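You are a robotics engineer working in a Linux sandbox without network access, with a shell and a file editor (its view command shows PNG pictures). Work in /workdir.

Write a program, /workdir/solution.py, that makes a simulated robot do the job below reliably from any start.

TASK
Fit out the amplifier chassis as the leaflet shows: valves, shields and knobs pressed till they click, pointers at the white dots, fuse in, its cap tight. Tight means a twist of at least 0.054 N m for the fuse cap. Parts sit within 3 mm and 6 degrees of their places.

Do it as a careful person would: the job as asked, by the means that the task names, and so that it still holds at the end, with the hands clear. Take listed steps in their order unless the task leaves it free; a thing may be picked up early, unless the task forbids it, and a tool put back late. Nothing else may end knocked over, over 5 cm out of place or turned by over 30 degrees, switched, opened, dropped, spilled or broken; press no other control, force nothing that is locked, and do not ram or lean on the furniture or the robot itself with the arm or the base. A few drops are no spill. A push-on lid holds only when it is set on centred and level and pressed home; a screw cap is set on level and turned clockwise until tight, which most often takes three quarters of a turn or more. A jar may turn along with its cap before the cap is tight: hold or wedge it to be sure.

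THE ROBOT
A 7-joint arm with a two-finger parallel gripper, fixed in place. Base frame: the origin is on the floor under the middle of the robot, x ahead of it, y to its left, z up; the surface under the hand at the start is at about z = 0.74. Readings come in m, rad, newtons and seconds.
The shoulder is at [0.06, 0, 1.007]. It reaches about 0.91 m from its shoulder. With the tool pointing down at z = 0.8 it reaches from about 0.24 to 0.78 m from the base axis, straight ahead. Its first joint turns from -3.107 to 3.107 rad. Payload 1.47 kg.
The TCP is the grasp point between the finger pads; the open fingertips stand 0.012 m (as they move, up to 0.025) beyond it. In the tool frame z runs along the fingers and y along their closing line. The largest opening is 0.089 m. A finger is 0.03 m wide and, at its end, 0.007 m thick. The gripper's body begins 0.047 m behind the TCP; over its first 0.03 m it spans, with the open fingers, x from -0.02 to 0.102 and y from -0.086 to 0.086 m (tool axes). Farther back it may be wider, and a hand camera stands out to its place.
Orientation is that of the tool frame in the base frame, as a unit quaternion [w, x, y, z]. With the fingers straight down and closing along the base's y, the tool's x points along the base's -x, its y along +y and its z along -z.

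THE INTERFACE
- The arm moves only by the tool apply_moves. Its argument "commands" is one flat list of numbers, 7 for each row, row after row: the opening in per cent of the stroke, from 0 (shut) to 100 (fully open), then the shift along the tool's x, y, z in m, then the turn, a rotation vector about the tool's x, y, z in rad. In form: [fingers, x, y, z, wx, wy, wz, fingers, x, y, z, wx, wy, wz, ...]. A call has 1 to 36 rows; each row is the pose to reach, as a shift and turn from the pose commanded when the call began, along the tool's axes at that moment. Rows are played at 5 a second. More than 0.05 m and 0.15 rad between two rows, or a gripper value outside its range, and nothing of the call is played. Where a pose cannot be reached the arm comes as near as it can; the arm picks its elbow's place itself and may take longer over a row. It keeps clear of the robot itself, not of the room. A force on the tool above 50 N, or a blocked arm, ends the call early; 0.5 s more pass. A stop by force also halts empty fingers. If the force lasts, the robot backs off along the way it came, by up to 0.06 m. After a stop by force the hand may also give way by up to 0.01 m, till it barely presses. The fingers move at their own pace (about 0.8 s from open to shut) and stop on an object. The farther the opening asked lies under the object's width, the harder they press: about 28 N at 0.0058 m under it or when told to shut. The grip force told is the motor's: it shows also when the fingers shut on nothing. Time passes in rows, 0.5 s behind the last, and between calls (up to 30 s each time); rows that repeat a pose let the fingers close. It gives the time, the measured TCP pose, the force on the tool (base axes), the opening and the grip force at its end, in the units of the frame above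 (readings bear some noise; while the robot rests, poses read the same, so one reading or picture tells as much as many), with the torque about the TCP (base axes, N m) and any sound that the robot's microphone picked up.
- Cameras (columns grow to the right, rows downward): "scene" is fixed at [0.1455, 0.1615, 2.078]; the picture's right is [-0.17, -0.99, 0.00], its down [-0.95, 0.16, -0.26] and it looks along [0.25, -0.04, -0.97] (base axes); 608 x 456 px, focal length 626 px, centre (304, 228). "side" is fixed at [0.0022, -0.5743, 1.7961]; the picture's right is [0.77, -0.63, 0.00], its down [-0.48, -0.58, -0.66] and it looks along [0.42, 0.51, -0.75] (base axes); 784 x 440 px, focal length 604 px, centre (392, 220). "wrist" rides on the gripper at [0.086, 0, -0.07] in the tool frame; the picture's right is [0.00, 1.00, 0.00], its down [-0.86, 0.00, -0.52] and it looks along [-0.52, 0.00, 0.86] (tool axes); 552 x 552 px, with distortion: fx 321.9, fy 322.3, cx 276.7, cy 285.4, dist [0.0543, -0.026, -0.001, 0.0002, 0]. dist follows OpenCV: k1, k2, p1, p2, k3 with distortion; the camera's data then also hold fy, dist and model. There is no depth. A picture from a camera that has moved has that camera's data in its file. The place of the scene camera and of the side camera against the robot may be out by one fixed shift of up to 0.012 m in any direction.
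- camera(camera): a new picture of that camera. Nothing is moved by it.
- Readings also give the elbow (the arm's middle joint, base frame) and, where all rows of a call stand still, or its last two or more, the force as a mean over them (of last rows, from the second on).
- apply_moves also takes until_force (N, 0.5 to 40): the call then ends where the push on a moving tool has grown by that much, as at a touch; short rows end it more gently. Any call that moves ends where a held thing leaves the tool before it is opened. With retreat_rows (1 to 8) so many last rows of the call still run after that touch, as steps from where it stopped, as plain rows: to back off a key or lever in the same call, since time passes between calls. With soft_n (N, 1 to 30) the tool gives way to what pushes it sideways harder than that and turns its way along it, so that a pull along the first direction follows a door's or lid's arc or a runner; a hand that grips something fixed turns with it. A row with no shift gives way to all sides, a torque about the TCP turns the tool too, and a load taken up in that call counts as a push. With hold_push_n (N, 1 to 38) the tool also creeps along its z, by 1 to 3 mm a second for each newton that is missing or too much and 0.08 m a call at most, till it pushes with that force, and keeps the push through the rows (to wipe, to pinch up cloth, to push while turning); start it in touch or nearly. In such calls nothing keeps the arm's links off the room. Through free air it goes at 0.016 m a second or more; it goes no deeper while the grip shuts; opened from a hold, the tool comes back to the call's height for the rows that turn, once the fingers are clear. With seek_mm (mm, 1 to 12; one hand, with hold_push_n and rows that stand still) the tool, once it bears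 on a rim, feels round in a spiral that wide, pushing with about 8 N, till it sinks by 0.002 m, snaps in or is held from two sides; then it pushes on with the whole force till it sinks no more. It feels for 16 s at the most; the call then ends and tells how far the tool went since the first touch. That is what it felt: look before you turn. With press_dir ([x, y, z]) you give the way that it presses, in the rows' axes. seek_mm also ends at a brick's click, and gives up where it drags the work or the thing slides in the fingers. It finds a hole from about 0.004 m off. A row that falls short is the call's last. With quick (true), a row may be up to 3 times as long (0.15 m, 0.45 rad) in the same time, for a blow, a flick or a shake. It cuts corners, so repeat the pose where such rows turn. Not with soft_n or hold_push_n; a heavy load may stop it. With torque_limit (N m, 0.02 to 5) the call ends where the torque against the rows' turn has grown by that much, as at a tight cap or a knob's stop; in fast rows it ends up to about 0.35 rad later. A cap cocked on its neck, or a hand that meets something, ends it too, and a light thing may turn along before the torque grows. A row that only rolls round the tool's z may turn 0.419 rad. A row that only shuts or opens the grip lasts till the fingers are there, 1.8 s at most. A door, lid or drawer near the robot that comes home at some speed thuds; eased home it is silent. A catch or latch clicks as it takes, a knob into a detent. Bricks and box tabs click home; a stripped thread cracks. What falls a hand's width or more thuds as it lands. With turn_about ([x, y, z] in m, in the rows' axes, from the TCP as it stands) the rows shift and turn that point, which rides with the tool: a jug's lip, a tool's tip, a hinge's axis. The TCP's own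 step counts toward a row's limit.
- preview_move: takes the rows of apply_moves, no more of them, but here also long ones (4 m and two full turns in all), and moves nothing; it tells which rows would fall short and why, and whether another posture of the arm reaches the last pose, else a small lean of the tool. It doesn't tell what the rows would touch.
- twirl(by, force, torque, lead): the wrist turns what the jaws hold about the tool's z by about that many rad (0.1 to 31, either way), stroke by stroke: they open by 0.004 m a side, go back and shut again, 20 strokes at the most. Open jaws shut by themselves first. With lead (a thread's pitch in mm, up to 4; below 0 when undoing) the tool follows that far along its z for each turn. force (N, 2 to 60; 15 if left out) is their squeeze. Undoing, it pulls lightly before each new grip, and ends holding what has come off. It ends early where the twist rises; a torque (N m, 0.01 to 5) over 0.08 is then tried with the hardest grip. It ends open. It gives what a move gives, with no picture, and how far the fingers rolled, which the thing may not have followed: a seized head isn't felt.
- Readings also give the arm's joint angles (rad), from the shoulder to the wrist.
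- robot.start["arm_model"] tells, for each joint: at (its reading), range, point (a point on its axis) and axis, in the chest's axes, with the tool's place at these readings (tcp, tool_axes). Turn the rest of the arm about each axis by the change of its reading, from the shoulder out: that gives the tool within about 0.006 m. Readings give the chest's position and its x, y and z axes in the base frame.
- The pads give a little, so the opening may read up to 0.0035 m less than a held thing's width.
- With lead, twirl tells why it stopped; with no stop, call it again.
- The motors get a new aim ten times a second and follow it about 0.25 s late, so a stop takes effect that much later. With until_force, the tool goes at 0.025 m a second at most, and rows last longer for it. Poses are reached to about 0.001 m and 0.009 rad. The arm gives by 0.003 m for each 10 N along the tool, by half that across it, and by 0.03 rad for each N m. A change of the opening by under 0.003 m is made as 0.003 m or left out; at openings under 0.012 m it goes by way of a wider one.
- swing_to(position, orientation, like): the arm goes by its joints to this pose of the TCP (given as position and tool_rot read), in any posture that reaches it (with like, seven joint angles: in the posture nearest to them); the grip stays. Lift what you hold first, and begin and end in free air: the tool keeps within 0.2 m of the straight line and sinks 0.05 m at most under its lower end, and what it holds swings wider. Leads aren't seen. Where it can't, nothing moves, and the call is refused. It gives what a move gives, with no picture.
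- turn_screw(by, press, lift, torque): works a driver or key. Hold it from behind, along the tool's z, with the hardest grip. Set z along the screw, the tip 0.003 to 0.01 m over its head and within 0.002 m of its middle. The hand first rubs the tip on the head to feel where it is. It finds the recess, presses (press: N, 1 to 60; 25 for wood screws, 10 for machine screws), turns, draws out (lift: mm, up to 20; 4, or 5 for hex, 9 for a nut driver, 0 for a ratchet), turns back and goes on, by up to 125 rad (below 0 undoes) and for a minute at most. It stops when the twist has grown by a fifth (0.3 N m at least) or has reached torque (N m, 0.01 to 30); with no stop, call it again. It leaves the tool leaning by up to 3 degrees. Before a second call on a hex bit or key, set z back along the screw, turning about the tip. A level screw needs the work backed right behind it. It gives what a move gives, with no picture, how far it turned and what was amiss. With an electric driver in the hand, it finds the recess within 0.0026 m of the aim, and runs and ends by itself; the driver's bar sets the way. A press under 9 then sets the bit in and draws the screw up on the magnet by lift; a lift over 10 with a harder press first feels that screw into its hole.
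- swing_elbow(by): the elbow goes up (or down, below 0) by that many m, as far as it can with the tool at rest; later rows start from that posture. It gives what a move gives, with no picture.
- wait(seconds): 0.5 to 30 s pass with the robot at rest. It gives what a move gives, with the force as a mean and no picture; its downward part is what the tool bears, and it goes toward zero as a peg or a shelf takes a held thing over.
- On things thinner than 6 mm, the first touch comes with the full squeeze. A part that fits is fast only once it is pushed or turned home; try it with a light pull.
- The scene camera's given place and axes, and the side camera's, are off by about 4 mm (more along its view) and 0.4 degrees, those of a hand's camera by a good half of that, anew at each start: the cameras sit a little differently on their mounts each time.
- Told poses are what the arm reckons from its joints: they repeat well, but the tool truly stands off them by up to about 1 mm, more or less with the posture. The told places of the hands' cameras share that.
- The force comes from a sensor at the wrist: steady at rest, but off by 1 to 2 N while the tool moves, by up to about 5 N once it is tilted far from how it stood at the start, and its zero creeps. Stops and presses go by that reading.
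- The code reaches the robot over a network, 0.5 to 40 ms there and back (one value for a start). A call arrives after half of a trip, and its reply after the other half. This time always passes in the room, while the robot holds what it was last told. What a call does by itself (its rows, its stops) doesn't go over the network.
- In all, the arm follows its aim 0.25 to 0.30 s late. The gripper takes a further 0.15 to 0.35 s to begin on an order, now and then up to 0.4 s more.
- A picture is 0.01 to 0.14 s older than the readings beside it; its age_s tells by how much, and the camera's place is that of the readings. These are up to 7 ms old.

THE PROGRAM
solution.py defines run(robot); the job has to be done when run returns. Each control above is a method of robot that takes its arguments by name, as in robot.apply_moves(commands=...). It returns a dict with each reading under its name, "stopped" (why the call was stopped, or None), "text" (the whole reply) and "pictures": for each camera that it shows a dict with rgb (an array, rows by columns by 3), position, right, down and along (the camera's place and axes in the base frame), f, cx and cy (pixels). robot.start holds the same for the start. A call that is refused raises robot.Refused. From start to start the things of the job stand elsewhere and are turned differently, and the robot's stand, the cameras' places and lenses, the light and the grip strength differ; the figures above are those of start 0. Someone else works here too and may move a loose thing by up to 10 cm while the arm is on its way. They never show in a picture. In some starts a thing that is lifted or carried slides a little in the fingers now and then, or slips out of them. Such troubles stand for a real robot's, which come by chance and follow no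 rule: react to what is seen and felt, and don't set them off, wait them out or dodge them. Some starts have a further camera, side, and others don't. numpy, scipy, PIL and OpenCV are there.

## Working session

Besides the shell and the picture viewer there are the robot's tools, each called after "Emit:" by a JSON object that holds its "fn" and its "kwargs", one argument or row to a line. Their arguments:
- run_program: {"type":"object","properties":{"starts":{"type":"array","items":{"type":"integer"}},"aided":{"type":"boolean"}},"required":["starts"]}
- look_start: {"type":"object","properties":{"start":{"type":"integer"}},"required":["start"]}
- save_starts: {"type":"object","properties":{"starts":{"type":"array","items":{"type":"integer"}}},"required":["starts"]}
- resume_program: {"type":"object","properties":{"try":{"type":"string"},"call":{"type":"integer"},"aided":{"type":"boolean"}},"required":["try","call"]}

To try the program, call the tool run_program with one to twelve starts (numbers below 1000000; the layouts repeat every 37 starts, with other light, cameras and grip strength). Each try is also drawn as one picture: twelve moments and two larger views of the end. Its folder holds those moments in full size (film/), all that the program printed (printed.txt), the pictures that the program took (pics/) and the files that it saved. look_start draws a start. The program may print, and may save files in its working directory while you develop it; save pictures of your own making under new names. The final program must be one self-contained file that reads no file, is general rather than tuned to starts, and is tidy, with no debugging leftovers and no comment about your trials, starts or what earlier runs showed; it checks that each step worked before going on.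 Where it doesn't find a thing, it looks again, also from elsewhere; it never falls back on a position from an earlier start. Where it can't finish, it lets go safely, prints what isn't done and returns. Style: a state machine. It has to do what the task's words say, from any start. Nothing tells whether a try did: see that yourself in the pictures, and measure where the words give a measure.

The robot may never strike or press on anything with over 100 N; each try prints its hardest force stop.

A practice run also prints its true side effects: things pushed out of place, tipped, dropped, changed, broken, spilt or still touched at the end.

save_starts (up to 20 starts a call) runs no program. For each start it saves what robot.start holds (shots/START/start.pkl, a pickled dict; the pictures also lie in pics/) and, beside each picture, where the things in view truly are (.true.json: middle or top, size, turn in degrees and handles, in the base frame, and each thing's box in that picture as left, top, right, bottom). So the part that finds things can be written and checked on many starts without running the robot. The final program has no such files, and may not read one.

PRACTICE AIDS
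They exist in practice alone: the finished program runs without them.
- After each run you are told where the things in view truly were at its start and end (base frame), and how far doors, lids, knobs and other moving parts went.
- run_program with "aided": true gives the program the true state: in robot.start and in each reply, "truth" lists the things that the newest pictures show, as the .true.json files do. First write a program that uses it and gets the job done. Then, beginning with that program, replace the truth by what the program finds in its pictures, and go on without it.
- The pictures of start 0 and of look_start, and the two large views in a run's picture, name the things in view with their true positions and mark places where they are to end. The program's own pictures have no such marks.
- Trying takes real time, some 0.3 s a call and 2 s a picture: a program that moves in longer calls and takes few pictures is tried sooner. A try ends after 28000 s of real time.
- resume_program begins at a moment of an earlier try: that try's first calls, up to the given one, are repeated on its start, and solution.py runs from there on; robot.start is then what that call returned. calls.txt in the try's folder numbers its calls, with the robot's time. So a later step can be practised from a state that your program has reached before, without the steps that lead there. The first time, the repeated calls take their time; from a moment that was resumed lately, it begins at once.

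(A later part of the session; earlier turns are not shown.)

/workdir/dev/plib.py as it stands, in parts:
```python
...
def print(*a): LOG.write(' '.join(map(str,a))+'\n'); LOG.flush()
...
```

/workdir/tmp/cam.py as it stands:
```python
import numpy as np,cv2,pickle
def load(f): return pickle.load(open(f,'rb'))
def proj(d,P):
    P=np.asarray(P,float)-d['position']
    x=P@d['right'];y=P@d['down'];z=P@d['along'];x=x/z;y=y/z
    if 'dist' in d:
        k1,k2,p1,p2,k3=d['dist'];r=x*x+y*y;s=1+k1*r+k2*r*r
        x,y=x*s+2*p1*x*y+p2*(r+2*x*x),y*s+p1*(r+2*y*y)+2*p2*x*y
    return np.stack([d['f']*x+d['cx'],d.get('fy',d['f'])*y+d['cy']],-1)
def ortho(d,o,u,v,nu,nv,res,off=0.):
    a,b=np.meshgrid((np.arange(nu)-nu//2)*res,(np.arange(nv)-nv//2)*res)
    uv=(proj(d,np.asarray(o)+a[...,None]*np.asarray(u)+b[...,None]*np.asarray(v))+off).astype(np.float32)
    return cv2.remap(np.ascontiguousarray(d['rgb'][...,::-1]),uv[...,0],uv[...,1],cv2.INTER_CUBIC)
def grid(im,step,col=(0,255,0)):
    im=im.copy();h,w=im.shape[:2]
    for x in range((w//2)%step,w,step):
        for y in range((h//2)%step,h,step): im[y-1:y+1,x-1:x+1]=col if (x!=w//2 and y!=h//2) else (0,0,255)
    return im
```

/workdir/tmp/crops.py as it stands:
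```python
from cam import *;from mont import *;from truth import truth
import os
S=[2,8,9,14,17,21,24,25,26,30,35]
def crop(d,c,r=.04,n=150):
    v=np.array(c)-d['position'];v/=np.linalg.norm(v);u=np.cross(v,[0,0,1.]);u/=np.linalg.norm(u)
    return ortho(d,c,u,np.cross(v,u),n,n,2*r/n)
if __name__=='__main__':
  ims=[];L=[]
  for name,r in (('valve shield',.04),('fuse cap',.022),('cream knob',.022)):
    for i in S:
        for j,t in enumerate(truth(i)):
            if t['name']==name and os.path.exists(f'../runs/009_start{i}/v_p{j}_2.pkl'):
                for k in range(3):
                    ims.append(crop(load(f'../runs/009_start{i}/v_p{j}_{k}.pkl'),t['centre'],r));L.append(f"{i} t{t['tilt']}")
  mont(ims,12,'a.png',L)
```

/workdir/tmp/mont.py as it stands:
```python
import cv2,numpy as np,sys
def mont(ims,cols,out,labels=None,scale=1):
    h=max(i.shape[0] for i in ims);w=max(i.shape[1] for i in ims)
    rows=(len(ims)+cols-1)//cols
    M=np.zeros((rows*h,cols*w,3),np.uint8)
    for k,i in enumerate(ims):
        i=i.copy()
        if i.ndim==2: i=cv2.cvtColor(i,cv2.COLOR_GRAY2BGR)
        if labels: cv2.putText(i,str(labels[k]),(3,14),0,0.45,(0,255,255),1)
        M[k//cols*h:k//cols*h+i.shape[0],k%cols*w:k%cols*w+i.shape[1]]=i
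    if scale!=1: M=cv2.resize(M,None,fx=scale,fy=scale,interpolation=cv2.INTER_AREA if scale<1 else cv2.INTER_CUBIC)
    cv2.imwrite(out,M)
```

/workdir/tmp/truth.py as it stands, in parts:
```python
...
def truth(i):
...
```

View /workdir/tmp/a.png

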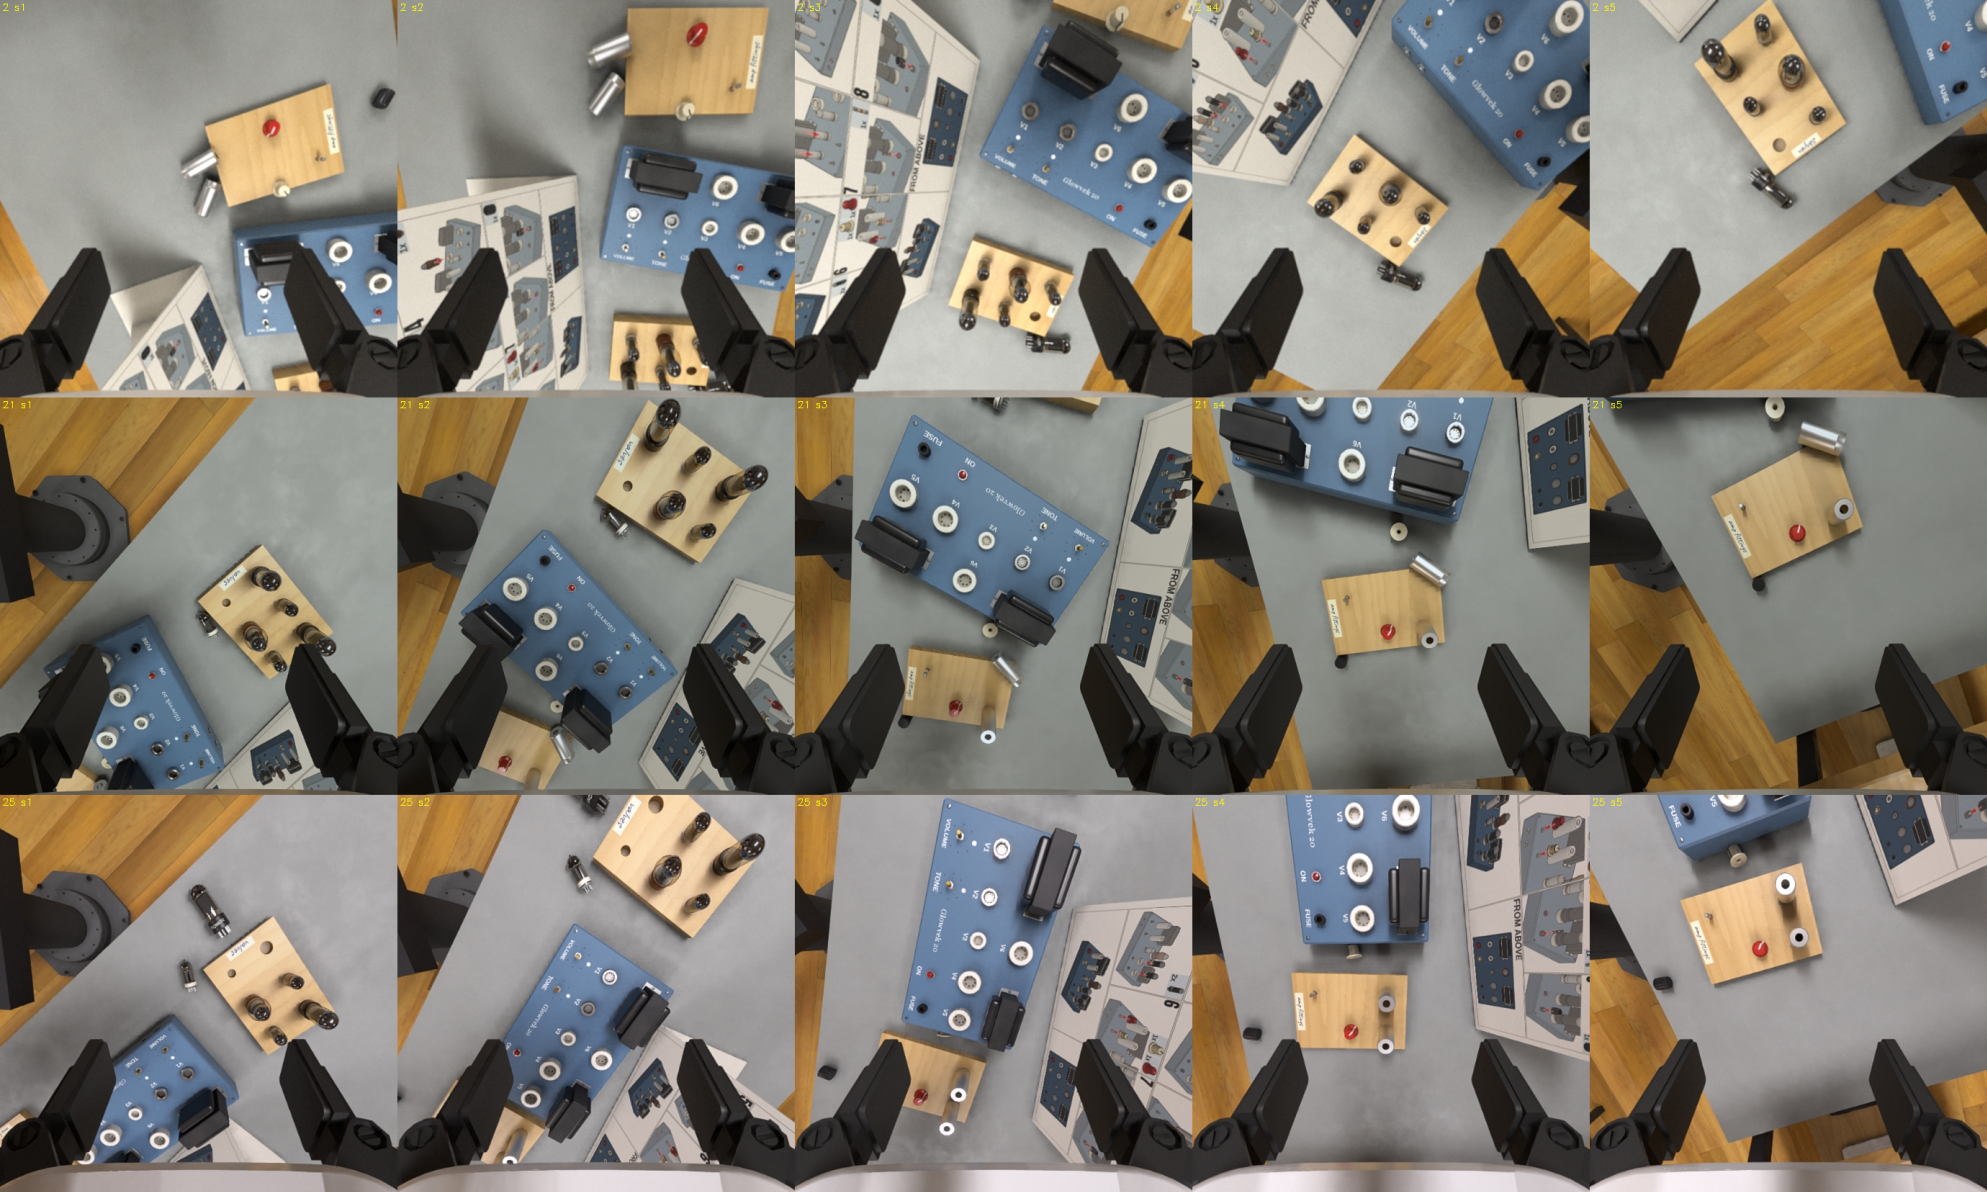

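```bash
cd /workdir/tmp && cat > m2.py <<'E'
from crops import *
import pickle
st=pickle.load(open('../shots/0/start.pkl','rb'));print(st['arm_model']);print([k for k in st]);print({k:v for k,v in st['pictures']['wrist'].items() if k!='rgb'})
ims=[];L=[]
for name,r,mx in (('small valve',.036,16),('black output valve',.055,8),('valve shield',.042,16),('fuse cap',.022,8),('cream knob',.022,8),('amplifier fuse',.022,4),('brown rectifier valve',.05,4)):
    n=0
    for i in S:
        if i==17: continue
        for j,t in enumerate(truth(i)):
            if t['name']==name and os.path.exists(f'../runs/009_start{i}/v_p{j}_0.pkl'):
                k=2 if os.path.exists(f'../runs/009_start{i}/v_p{j}_2.pkl') else 0
                if n<mx: ims.append(crop(load(f'../runs/009_start{i}/v_p{j}_{k}.pkl'),t['centre'],r,190));L.append(f"{i} t{t['tilt']}");n+=1
mont(ims,8,'a.png',L)
E
python m2.py
```

```text
{'at': [0.99327, -0.30823, -0.35901, 2.03226, -0.10838, 1.4001, -2.47331], 'range': [[-3.05433, 3.05433], [-2.02458, 2.05949], [-3.05433, 3.05433], [-0.05236, 3.15905], [-3.05433, 3.05433], [-1.65806, 3.10669], [-3.05433, 3.05433]], 'point': [[0.06, 0.0, 0.0], [0.06, 0.0, 0.0], [0.0115, -0.0745, 0.2792], [0.0525, -0.0453, 0.2941], [0.3329, 0.1654, 0.3118], [0.3329, 0.1654, 0.3118], [0.3925, 0.2125, 0.2148]], 'axis': [[0.0, 0.0, 1.0], [-0.8378, 0.546, 0.0], [-0.1656, -0.2542, 0.9529], [-0.6016, 0.7917, 0.1066], [0.7734, 0.6107, -0.17], [-0.6197, 0.7849, 0.0001], [-0.0001, 0.0, -1.0]], 'slides': [False, False, False, False, False, False, False], 'tcp': [0.3925, 0.2125, 0.065], 'tool_axes': [[-1.0, 0.0, 0.0001], [0.0, 1.0, 0.0], [-0.0001, 0.0, -1.0]]}
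['stopped', 'text', 'clock', 'position', 'tool_rot', 'wrist_force', 'torque', 'gripper_width', 'grip_force', 'joint angles', 'elbow', 'chest position', 'chest axes', 'pictures', 'arm_model']
{'position': array([0.3067, 0.2123, 1.1417]), 'right': array([ 1.6e-03,  1.0e+00, -9.0e-04]), 'down': array([ 0.856 , -0.0009,  0.5171]), 'along': array([ 0.5171, -0.0016, -0.856 ]), 'f': 321.9, 'cx': 276.7, 'cy': 285.4, 'fy': 322.3, 'dist': array([ 0.0543, -0.026 , -0.001 ,  0.0002,  0.    ]), 'model': 'radial', 'age_s': 0.088}
```

View /workdir/tmp/a.png

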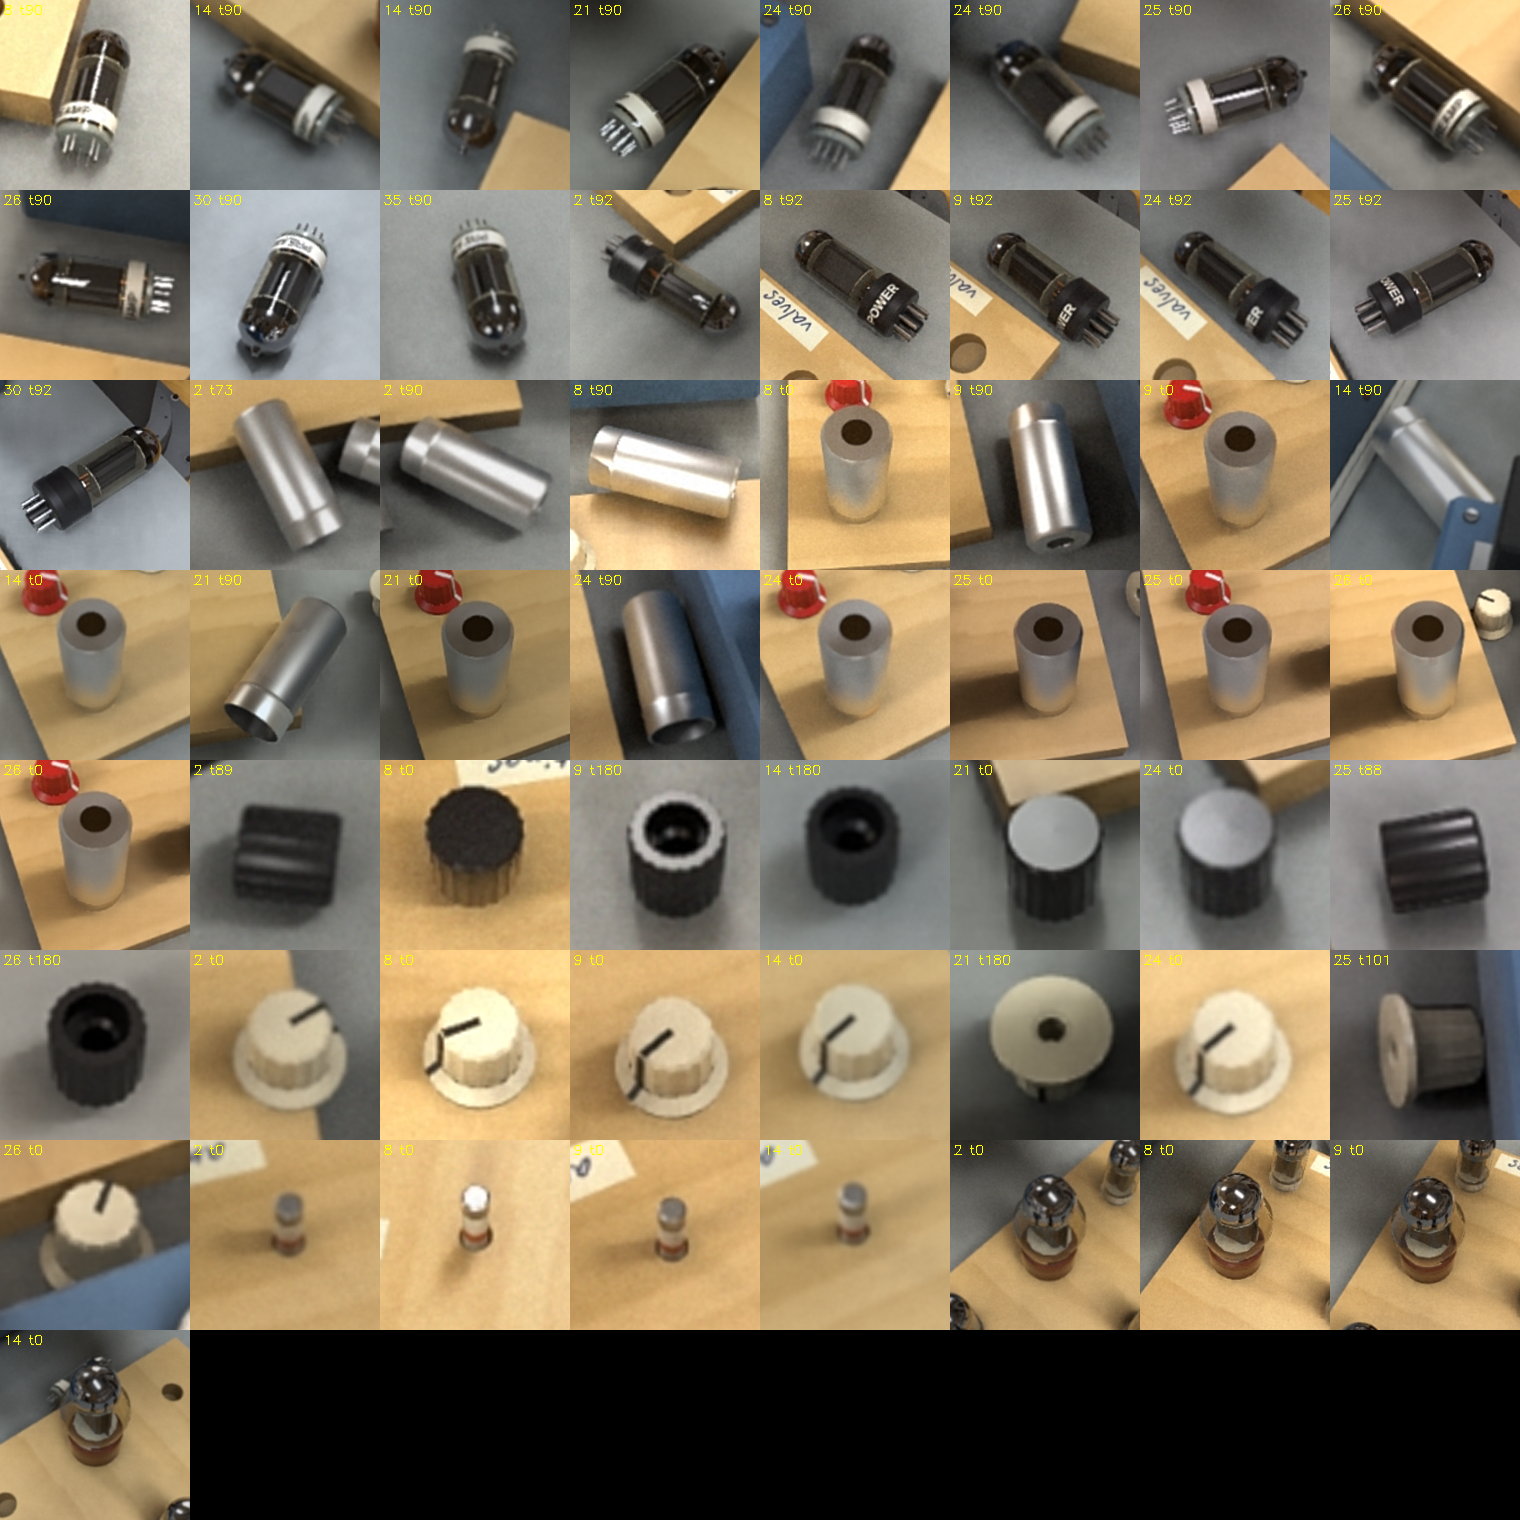

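```bash
cd /workdir/tmp && cat > lf.py <<'E'
from crops import *
from scipy.optimize import minimize
def fr(t):
    a=np.radians(t['yaw']);return np.array([*t['centre'][:2],.74]),np.array([np.cos(a),np.sin(a),0]),np.array([-np.sin(a),np.cos(a),0])
ims=[];L=[]
for i in S:
    t=[t for t in truth(i) if 'leaflet' in t['name']][0];ch=truth(i)[0]
    c,x,y=fr(t)
    V=[load(f'../runs/009_start{i}/v_s{k}.pkl') for k in (2,3,4)]
    def O(d,p,res=.001):
        v=y*np.sin(p[1])+np.array([0,0,np.cos(p[1])])
        return ortho(d,c+y*p[0]+v*.15,x,-v,int(.46/res),int(.36/res),res)
    def cost(p):
        I=[cv2.GaussianBlur(O(d,p)[...,1].astype(np.float32),(0,0),1.) for d in V]
        e=0
        for a,b in ((0,1),(1,2)):
            m=(cv2.erode(I[a],np.ones((7,7)))>25)&(cv2.erode(I[b],np.ones((7,7)))>25);e+=np.minimum(np.abs(I[a]-I[b])[m],30).mean()
        return e
    best=min(((cost((a,b)),a,b) for a in np.arange(-.11,-.08,.003) for b in np.arange(.45,.75,.025)))
    r=minimize(cost,best[1:],method='Nelder-Mead',options=dict(maxfev=60))
    print(i,t['size'],t['yaw'],ch['yaw'],r.x,r.fun)
    d=load(f'../runs/009_start{i}/v_scene.pkl')
    a=O(V[1],r.x);b=O(d,r.x);m=a.sum(2)<60;a[m]=b[m]
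    ims.append(a);L.append(i)
mont(ims,4,'a.png',L)
E
python lf.py
```

```text
Traceback (most recent call last):
  File "/workdir/tmp/lf.py", line 7, in <module>
    t=[t for t in truth(i) if 'leaflet' in t['name']][0];ch=truth(i)[0]
      ~~~~~~~~~~~~~~~~~~~~~~~~~~~~~~~~~~~~~~~~~~~~~~~^^^
IndexError: list index out of range
```

View /workdir/tmp/a.png

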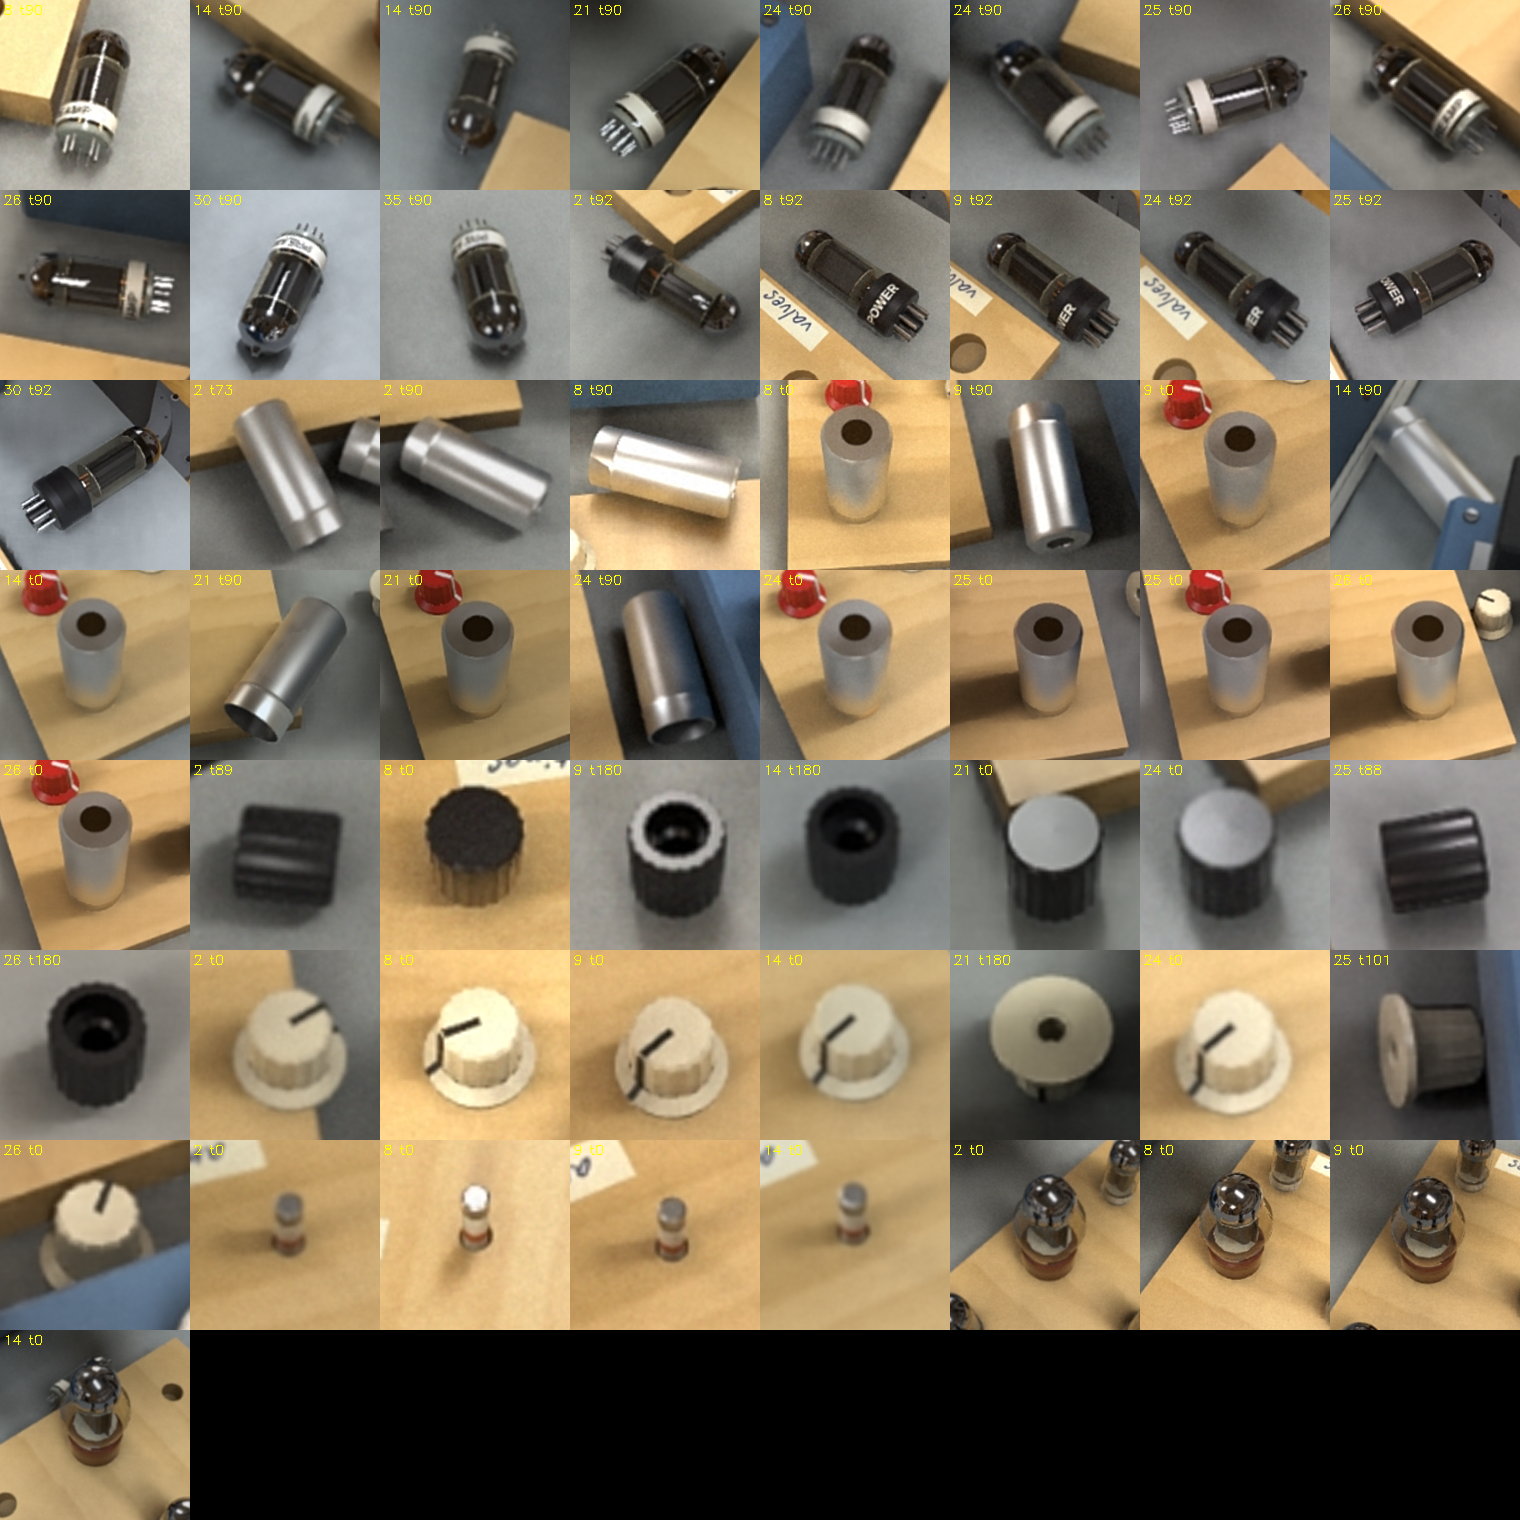

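```bash
cd /workdir/tmp && rm -f a.png && cat > ds.py <<'E'
import glob,pickle,numpy as np
from truth import truth
S=[2,8,9,14,17,21,24,25,26,30,35]
def alltruth(i):
    T=list(truth(i))
    for f in glob.glob(f'/workdir/runs/009_start{i}/v_*.pkl'):
        for t in pickle.load(open(f,'rb'))['truth']:
            if not any(u['name']==t['name'] and np.linalg.norm(np.array(u['centre'])-t['centre'])<.012 for u in T): T.append(t)
    return T
E
python - <<'E'
from ds import *
for i in range(37):
    T=alltruth(i); print(i,len(T),[(t['centre'],t['size'],t['yaw']) for t in T if 'leaflet' in t['name']],[t['yaw'] for t in T if 'block' in t['name']],T[0]['yaw'],T[0]['centre'])
E
```

```text
0 15 [] [-86.0, -88.0] -95.0 [0.448, 0.118, 0.796]
1 17 [([0.623, 0.576, 0.873], [0.42, 0.193, 0.265], -54.0)] [-41.0, -41.0] -46.0 [0.353, 0.417, 0.796]
2 16 [([0.732, 0.255, 0.873], [0.42, 0.193, 0.265], -88.0)] [-90.0, -93.0] 169.0 [0.431, 0.113, 0.796]
3 14 [] [-45.0] -43.0 [0.419, 0.371, 0.796]
4 14 [] [-44.0] 151.0 [0.434, 0.446, 0.796]
5 14 [] [-36.0] 65.0 [0.313, 0.403, 0.796]
6 14 [] [-44.0] 30.0 [0.39, 0.473, 0.796]
7 14 [] [-47.0] -124.0 [0.41, 0.318, 0.796]
8 16 [([0.699, 0.565, 0.873], [0.42, 0.193, 0.265], -62.0)] [-46.0, -42.0] -43.0 [0.426, 0.438, 0.796]
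9 16 [([0.739, 0.554, 0.873], [0.42, 0.193, 0.265], -40.0)] [-43.0, -43.0] -136.0 [0.469, 0.399, 0.796]
10 14 [] [-49.0] -40.0 [0.431, 0.477, 0.796]
11 14 [] [-90.0] -90.0 [0.485, 0.0, 0.796]
12 14 [] [-45.0] -154.0 [0.377, 0.322, 0.796]
13 14 [] [-45.0] -120.0 [0.29, 0.441, 0.796]
14 16 [([0.684, 0.648, 0.873], [0.42, 0.193, 0.265], -54.0)] [-42.0, -50.0] -135.0 [0.429, 0.455, 0.796]
15 14 [] [-45.0] -140.0 [0.398, 0.429, 0.796]
16 13 [] [-45.0] -46.0 [0.455, 0.501, 0.796]
17 16 [([0.768, -0.056, 0.873], [0.42, 0.193, 0.265], -74.0)] [-81.0, -91.0] -90.0 [0.485, 0.0, 0.796]
18 14 [] [-45.0] -131.0 [0.377, 0.389, 0.796]
19 14 [] [-47.0] -119.0 [0.361, 0.33, 0.796]
20 14 [] [-49.0] 74.0 [0.387, 0.398, 0.796]
21 16 [([0.58, 0.68, 0.873], [0.42, 0.193, 0.265], -39.0)] [-45.0, -49.0] -155.0 [0.369, 0.441, 0.796]
22 14 [] [-46.0] -138.0 [0.411, 0.433, 0.796]
23 14 [] [-43.0] -145.0 [0.368, 0.422, 0.796]
24 16 [([0.613, 0.505, 0.873], [0.42, 0.193, 0.265], -54.0)] [-45.0, -45.0] -45.0 [0.378, 0.378, 0.796]
25 16 [([0.575, 0.571, 0.873], [0.42, 0.193, 0.265], -37.0)] [-48.0, -48.0] -46.0 [0.324, 0.463, 0.796]
26 16 [([0.626, 0.625, 0.873], [0.42, 0.193, 0.265], -56.0)] [-45.0, -44.0] -45.0 [0.378, 0.449, 0.796]
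27 14 [] [-43.0] 48.0 [0.289, 0.512, 0.796]
28 15 [([0.503, 0.639, 0.873], [0.42, 0.193, 0.265], -45.0)] [-48.0] -37.0 [0.289, 0.485, 0.796]
29 15 [] [-47.0, -45.0] 48.0 [0.287, 0.443, 0.796]
30 16 [([0.542, 0.619, 0.873], [0.42, 0.193, 0.265], -53.0)] [-44.0, -45.0] 43.0 [0.226, 0.496, 0.796]
31 14 [] [-45.0] -45.0 [0.272, 0.484, 0.796]
32 13 [] [-90.0] -59.0 [0.445, -0.05, 0.796]
33 14 [] [-49.0] 55.0 [0.252, 0.48, 0.796]
34 14 [] [-45.0] 57.0 [0.306, 0.431, 0.796]
35 16 [([0.692, 0.638, 0.873], [0.42, 0.193, 0.265], -42.0)] [-38.0, -44.0] 64.0 [0.412, 0.461, 0.796]
36 14 [] [-45.0] 55.0 [0.466, 0.383, 0.796]
```

```bash
cd /workdir/tmp && sed -i 's/^from crops import \*/from crops import *\nfrom ds import alltruth/; s/for t in truth(i) if .leaflet./for t in alltruth(i) if "leaflet"/' lf.py && python lf.py
```

```text
2 [0.42, 0.193, 0.265] -88.0 169.0 [-0.09654705  0.51963152] 30.979164123535156
8 [0.42, 0.193, 0.265] -62.0 -43.0 [-0.10637731  0.55186881] 41.31045150756836
9 [0.42, 0.193, 0.265] -40.0 -136.0 [-0.08368985  0.22945548] 33.383914947509766
14 [0.42, 0.193, 0.265] -54.0 -135.0 [-0.09560738  0.50342708] 31.055633544921875
17 [0.42, 0.193, 0.265] -74.0 -90.0 [-0.10201119  0.51611085] 40.072471618652344
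21 [0.42, 0.193, 0.265] -39.0 -155.0 [-0.10369833  0.53130064] 18.508996963500977
24 [0.42, 0.193, 0.265] -54.0 -45.0 [-0.09867291  0.50714874] 22.536222457885742
25 [0.42, 0.193, 0.265] -37.0 -46.0 [-0.09518862  0.52265081] 22.58865737915039
26 [0.42, 0.193, 0.265] -56.0 -45.0 [-0.09656997  0.46144775] 32.22219467163086
30 [0.42, 0.193, 0.265] -53.0 43.0 [-0.09824315  0.53118994] 30.325536727905273
35 [0.42, 0.193, 0.265] -42.0 64.0 [-0.09006372  0.30421304] 37.15728759765625
```

View /workdir/tmp/a.png

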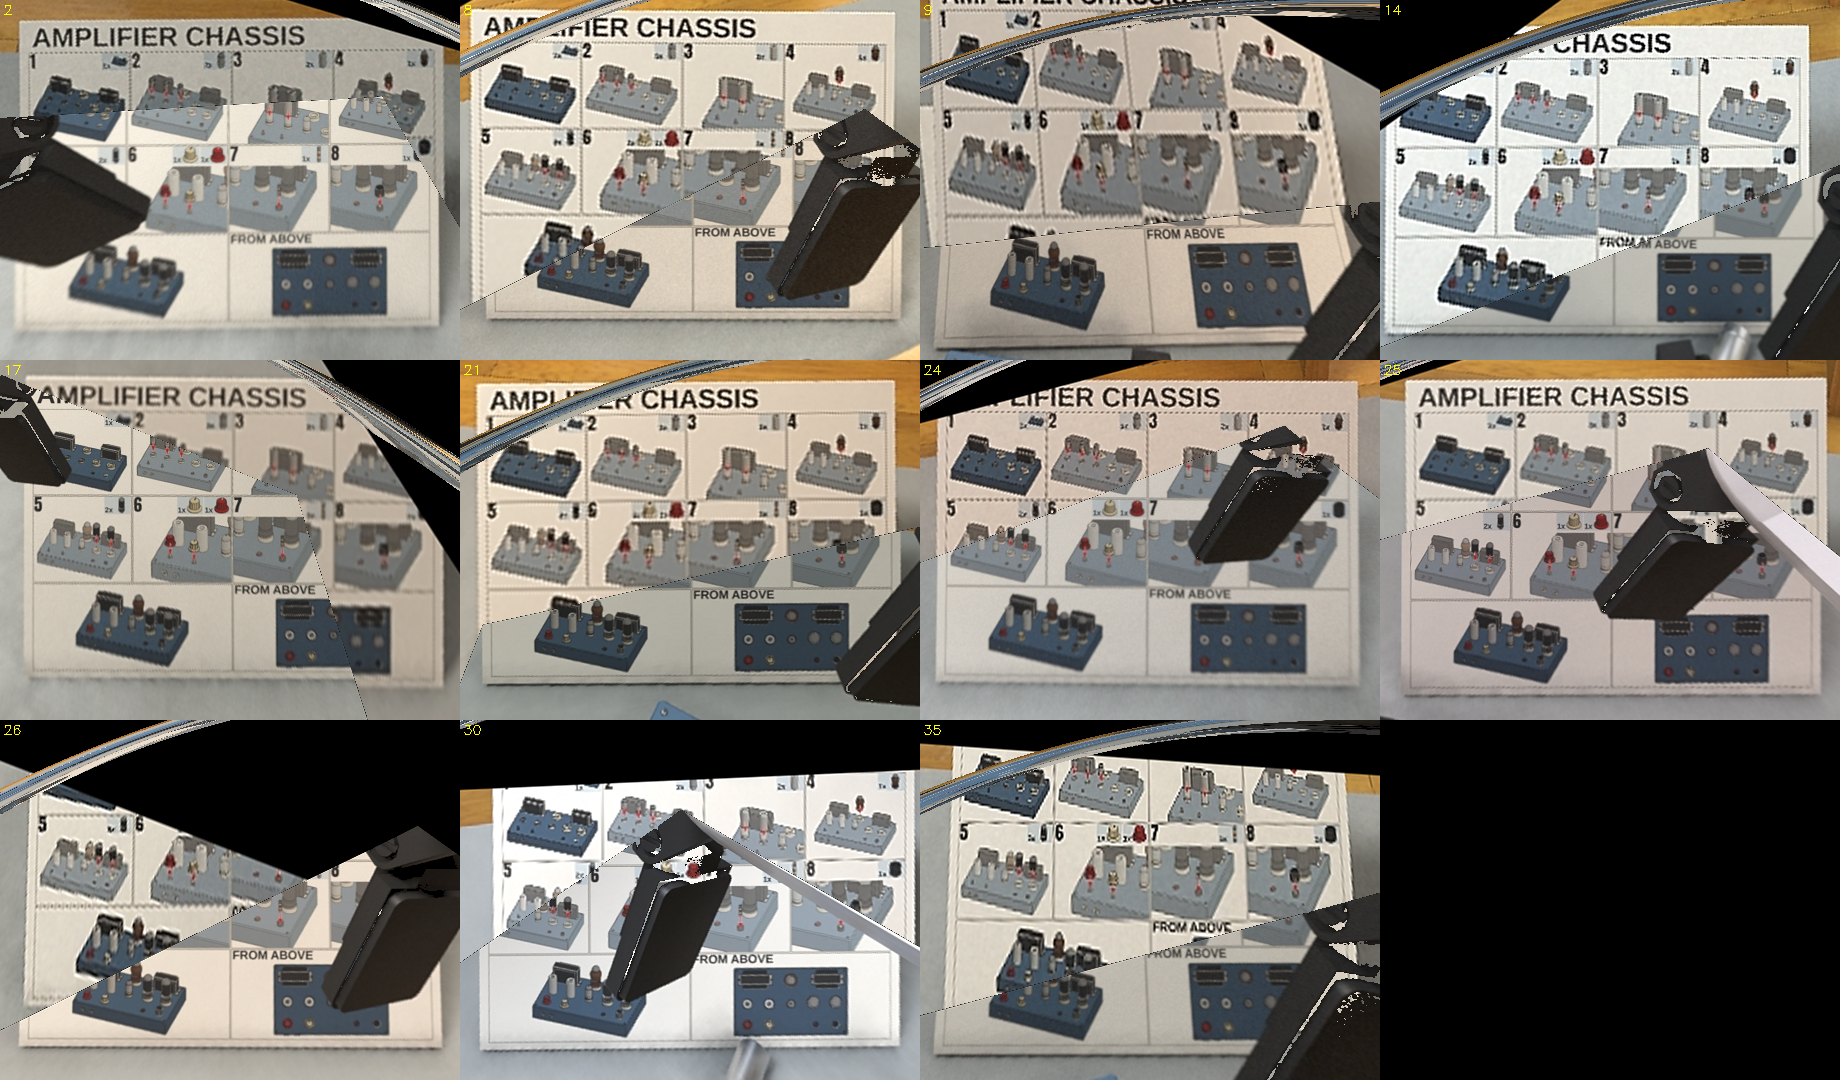

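```bash
cd /workdir; cd tmp && rm -f a.png && cat > col.py <<'E'
from crops import *
from ds import alltruth
np.set_printoptions(precision=2,suppress=True,linewidth=220)
def fr(t):
    a=np.radians(t['yaw']);return np.array([*t['centre'][:2],.74]),np.array([[np.cos(a),np.sin(a),0],[-np.sin(a),np.cos(a),0],[0,0,1]])
def samp(d,P):
    P=np.atleast_2d(P);uv=proj(d,P);q=P-d['position'];ok=(q@d['along']>.6*np.linalg.norm(q,axis=1))&(uv[:,0]>2)&(uv[:,0]<548)&(uv[:,1]>2)&(uv[:,1]<335)
    uv=uv[ok].round().astype(int);return d['rgb'][uv[:,1],uv[:,0]].astype(float)
rng=np.random.default_rng(0)
for i in S:
    T=alltruth(i);g=lambda n:[t for t in T if n in t['name']][0]
    U=rng.uniform(-1,1,(300,3))
    c,R=fr(g('chassis'));cb,Rb=fr(g('fittings'));cl,Rl=fr(g('leaflet'))
    ring=U*[.14,.17,0];ring=ring[(abs(ring[:,0])>.09)|(abs(ring[:,1])>.12)]
    P=dict(table=cb+ring@Rb,blue=c+(U*[.15,.05,0]+[0,-.03,.054])@R,wood=cb+(U*[.06,.08,0]+[0,0,.016])@Rb,cream=np.array([*g('cream')['centre'][:2],g('cream')['foot_top_z'][1]])+U*[.005,.005,0],red=np.array([*g('red')['centre'][:2],.776])+U*[.005,.005,0],paper=cl+(U*[.03,0,0]+[0,-.0765,.035])@Rl)
    V=[load(f'../runs/009_start{i}/v_s{k}.pkl') for k in range(7)]+[load(f'../runs/009_start{i}/v_ch{k}.pkl') for k in range(4)]
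    m={k:np.median(np.concatenate([samp(d,p) for d in V]),0) for k,p in P.items()}
    def f(c):
        l=np.log((c+4)/(m['table']+4));return np.array([l.mean(),l[0]-l[1],l[1]-l[2]])
    print(i,m['table'],*[f'{k} {f(v)}' for k,v in m.items() if k!='table'])
    print('     blueG',[int(np.median(s[:,1])) for s in (samp(d,P['blue']) for d in V) if len(s)>30],'woodG',[int(np.median(s[:,1])) for s in (samp(d,P['wood']) for d in V) if len(s)>30],'noise %.2f'%(np.median(np.abs(cv2.Laplacian(V[1]['rgb'][...,1].astype(np.float32),-1)))))
E
python col.py
```

```text
2 [131. 132. 127.] blue [-0.11 -0.21 -0.23] wood [0.26 0.19 0.32] cream [0.33 0.09 0.14] red [-0.25  1.    0.11] paper [0.41 0.04 0.03]
     blueG [134, 121, 102, 124, 111, 118, 119, 125] woodG [203, 196, 162, 155, 145, 155] noise 4.00
8 [157. 153. 143.] blue [-0.1  -0.21 -0.21] wood [0.07 0.16 0.32] cream [0.34 0.01 0.05] red [-0.14  0.69  0.02] paper [0.25 0.03 0.03]
     blueG [129, 145, 123, 148, 123, 135, 147] woodG [164, 183, 169, 182] noise 6.00
9 [120.5 119.  119.5] blue [ 0.   -0.21 -0.16] wood [0.23 0.19 0.39] cream [0.52 0.07 0.17] red [-0.45  1.18  0.16] paper [0.41 0.07 0.09]
     blueG [126, 120, 118, 123, 130, 110, 125] woodG [166, 158, 182] noise 5.00
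14 [143. 148. 147.] blue [-0.25 -0.22 -0.22] wood [0.09 0.18 0.32] cream [0.32 0.06 0.1 ] red [-0.12  0.58  0.09] paper [0.23 0.04 0.04]
     blueG [117, 117, 107, 117, 129, 114, 85] woodG [175, 186, 163] noise 2.00
17 [138. 137. 131.] blue [-0.15 -0.21 -0.21] wood [0.09 0.17 0.32] cream [0.27 0.06 0.14] red [-0.22  0.78  0.03] paper [0.28 0.03 0.03]
     blueG [131, 119, 128, 86, 111, 119, 136, 117, 73] woodG [183, 168, 129, 149] noise 3.00
21 [128. 131. 126.] blue [-0.14 -0.23 -0.22] wood [0.14 0.18 0.34] cream [-0.9   0.02 -0.02] red [-0.37  0.92  0.05] paper [0.24 0.04 0.03]
     blueG [110, 122, 131, 110, 113, 109, 114] woodG [162, 157, 162] noise 2.00
24 [154. 156. 155.] blue [-0.12 -0.21 -0.2 ] wood [0.15 0.19 0.33] cream [0.42 0.04 0.11] red [-0.26  0.82  0.03] paper [0.26 0.04 0.03]
     blueG [127, 137, 151, 149, 124, 151, 149, 146] woodG [189, 193, 201, 190] noise 4.00
25 [159. 156. 156.] blue [-0.14 -0.21 -0.21] wood [0.1  0.19 0.33] cream [-0.62  0.01  0.07] red [0.04 0.44 0.05] paper [0.17 0.05 0.03]
     blueG [126, 135, 132, 131, 143, 130, 142] woodG [175, 187, 201, 147, 146] noise 3.00
26 [164. 159. 152.] blue [-0.13 -0.21 -0.19] wood [0.11 0.18 0.32] cream [0.29 0.05 0.13] red [-0.47  1.1   0.09] paper [0.24 0.03 0.04]
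     blueG [139, 151, 143, 136, 145, 129, 88] woodG [205, 200, 179, 181] noise 2.00
30 [168. 174. 177.] blue [-0.18 -0.22 -0.22] wood [0.12 0.19 0.32] cream [0.37 0.03 0.05] red [-0.12  0.7  -0.01] paper [0.31 0.04 0.03]
     blueG [102, 143, 166, 140, 147, 140, 155] woodG [214, 197, 224, 164] noise 2.00
35 [150. 152. 148.] blue [-0.2  -0.21 -0.21] wood [0.03 0.19 0.33] cream [0.24 0.06 0.13] red [-0.7   1.26  0.14] paper [0.24 0.04 0.04]
     blueG [118, 142, 137, 129, 119, 120] woodG [170, 160, 167, 163] noise 4.00
```

```bash
mkdir -p /workdir/src && cd /workdir/src && cat > a_base.py <<'E'
"""Fits out the valve amplifier chassis as its leaflet shows.

The hand camera finds the furniture and the parts by matching their known shapes to the edges and
colours of several pictures. A state machine then takes the leaflet's steps in order: it fetches
each part, stands it up if it lies about, sets it in by touch, presses or screws it home and checks it.
"""
import itertools
from dataclasses import dataclass, field
from enum import Enum, auto

import cv2
import numpy as np
from scipy.spatial.transform import Rotation

# ------------------------------------------------------------------------------------ geometry

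MM = 0.001
X, Y, Z = np.eye(3)


def norm(v):
    return np.sqrt(dot(v, v))


def dot(a, b):
    return np.einsum('...i,...i', a, b)


def unit(v):
    return v / np.maximum(norm(v), 1e-9)[..., None]


def angle_between(a, b):
    return np.arccos(np.clip(dot(unit(a), unit(b)), -1, 1))


def wrap(angle):
    return (angle + np.pi) % (2 * np.pi) - np.pi


def ramp(x, zero, one):
    return np.clip((x - zero) / (one - zero), 0, 1)


def vec(x=0.0, y=0.0, z=0.0):
    return np.stack(np.broadcast_arrays(x, y, z), -1).astype(float)


def round_about(count):
    return np.arange(count) * 2 * np.pi / count


def combinations(*choices):
    """Every combination of the choices, as one flat array for each."""
    return [grid.ravel() for grid in np.meshgrid(*choices, indexing='ij')]


def pose(position=np.zeros(3), axes=np.eye(3)):
    """A 4 x 4 transform. Like the helpers below, it also works on whole stacks."""
    position, axes = np.asarray(position), np.asarray(axes)
    result = np.zeros(np.broadcast_shapes(position.shape[:-1], axes.shape[:-2]) + (4, 4))
    result[..., :3, :3], result[..., :3, 3], result[..., 3, 3] = axes, position, 1
    return result


def shift(x=0.0, y=0.0, z=0.0):
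    return pose(vec(x, y, z))


def turn(axis, angle=1.0):
    vector = np.asarray(angle, float)[..., None] * axis
    return pose(axes=Rotation.from_rotvec(vector.reshape(-1, 3)).as_matrix().reshape(vector.shape + (3,)))


def place_of(frame):
    return frame[..., :3, 3]


def axis_of(frame, index=2):
    return frame[..., :3, index]


def tilt_of(frame):
    return angle_between(axis_of(frame), Z)


def inverse(frame):
    back = np.swapaxes(frame[..., :3, :3], -1, -2)
    return pose(-(back @ place_of(frame)[..., None])[..., 0], back)


def rotate(frame, vectors):
    return vectors @ np.swapaxes(frame[..., :3, :3], -1, -2)


def transform(frame, points):
    return rotate(frame, points) + (place_of(frame) if np.ndim(points) == 1 else place_of(frame)[..., None, :])


def turn_between(start, end):
    """The rotation vector, in base axes, that takes one frame's axes to the other's."""
    change = end[..., :3, :3] @ np.swapaxes(start[..., :3, :3], -1, -2)
    return Rotation.from_matrix(change.reshape(-1, 3, 3)).as_rotvec().reshape(change.shape[:-1])


def nudge(frame, step):
    """The frame shifted by step[:3] and turned about its own origin by step[3:], in base axes."""
    return pose(place_of(frame) + step[..., :3], (turn(step[..., 3:]) @ frame)[..., :3, :3])


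def step_between(start, end):
    return np.concatenate([place_of(end) - place_of(start), turn_between(start, end)], -1)


def aligned(frame, direction):
    """The frame turned the shortest way till its z points in that direction."""
    swing = unit(np.cross(axis_of(frame), direction)) * angle_between(axis_of(frame), direction)[..., None]
    return nudge(frame, np.concatenate([0 * swing, swing], -1))


@dataclass
class Solid:
    """A box, or a cylinder about z, that blocks the view and the hand."""
    frame: np.ndarray
    half: np.ndarray
    cylinder: bool = False

    @classmethod
    def box(cls, x, y, z):
        span = np.array([x, y, z]) * MM
        return cls(pose(span.mean(1)), np.ptp(span, axis=1) / 2)

    def at(self, frame):
        return Solid(frame @ self.frame, self.half, self.cylinder)

    def corners(self):
        return transform(self.frame, vec(*combinations(*[(-1, 1)] * 3)) * self.half)

    def distance(self, points):
        local = np.abs(transform(inverse(self.frame), points))
        gap = local - self.half
        if self.cylinder:
            gap = np.stack([norm(local[..., :2]) - self.half[0], gap[..., 2]], -1)
        return norm(np.maximum(gap, 0)) + np.minimum(gap.max(-1), 0)

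    def depth(self, eye, rays):
        """How far each ray runs from the eye till it enters the solid."""
        back = inverse(self.frame)
        eye, rays = transform(back, eye), rotate(back, rays) + 1e-12
        walls = (-self.half - eye) / rays, (self.half - eye) / rays
        near, far = np.minimum(*walls).max(-1), np.maximum(*walls).min(-1)
        if self.cylinder:
            level = dot(rays[..., :2], rays[..., :2])
            middle = -dot(rays[..., :2], eye[:2]) / level
            chord = np.sqrt(np.maximum(middle ** 2 - (eye[:2] @ eye[:2] - self.half[0] ** 2) / level, 0))
            near, far = np.maximum(near, middle - chord), np.minimum(far, middle + chord)
        return np.where((near < far) & (near > 0), near, np.inf)


E
cd .. && cat > build.sh <<'E'
#!/bin/bash
# build.sh [extra dev files...]: joins src/*.py (+ extras) into solution.py; tmp/sol.py is always the plain join
cd /workdir; cat src/[a-z]_*.py > tmp/sol.py; cat tmp/sol.py "$@" > solution.py; python -m py_compile solution.py; rm -rf __pycache__
E
chmod +x build.sh; cd tmp; python - <<'E'
from mont import *
import glob
fs=sorted(glob.glob('../runs/006_start11/v_*1.png'));print(fs)
mont([cv2.imread(f)[200:,130:430] for f in fs],4,'a.png',[f[-12:] for f in fs],1.5)
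E
```

```text
['../runs/006_start11/v_amplifierfuse1.png', '../runs/006_start11/v_blackoutputvalve1.png', '../runs/006_start11/v_brownrectifiervalve1.png', '../runs/006_start11/v_fusecap1.png', '../runs/006_start11/v_redknob1.png', '../runs/006_start11/v_smallvalve1.png', '../runs/006_start11/v_valveshield1.png']
```

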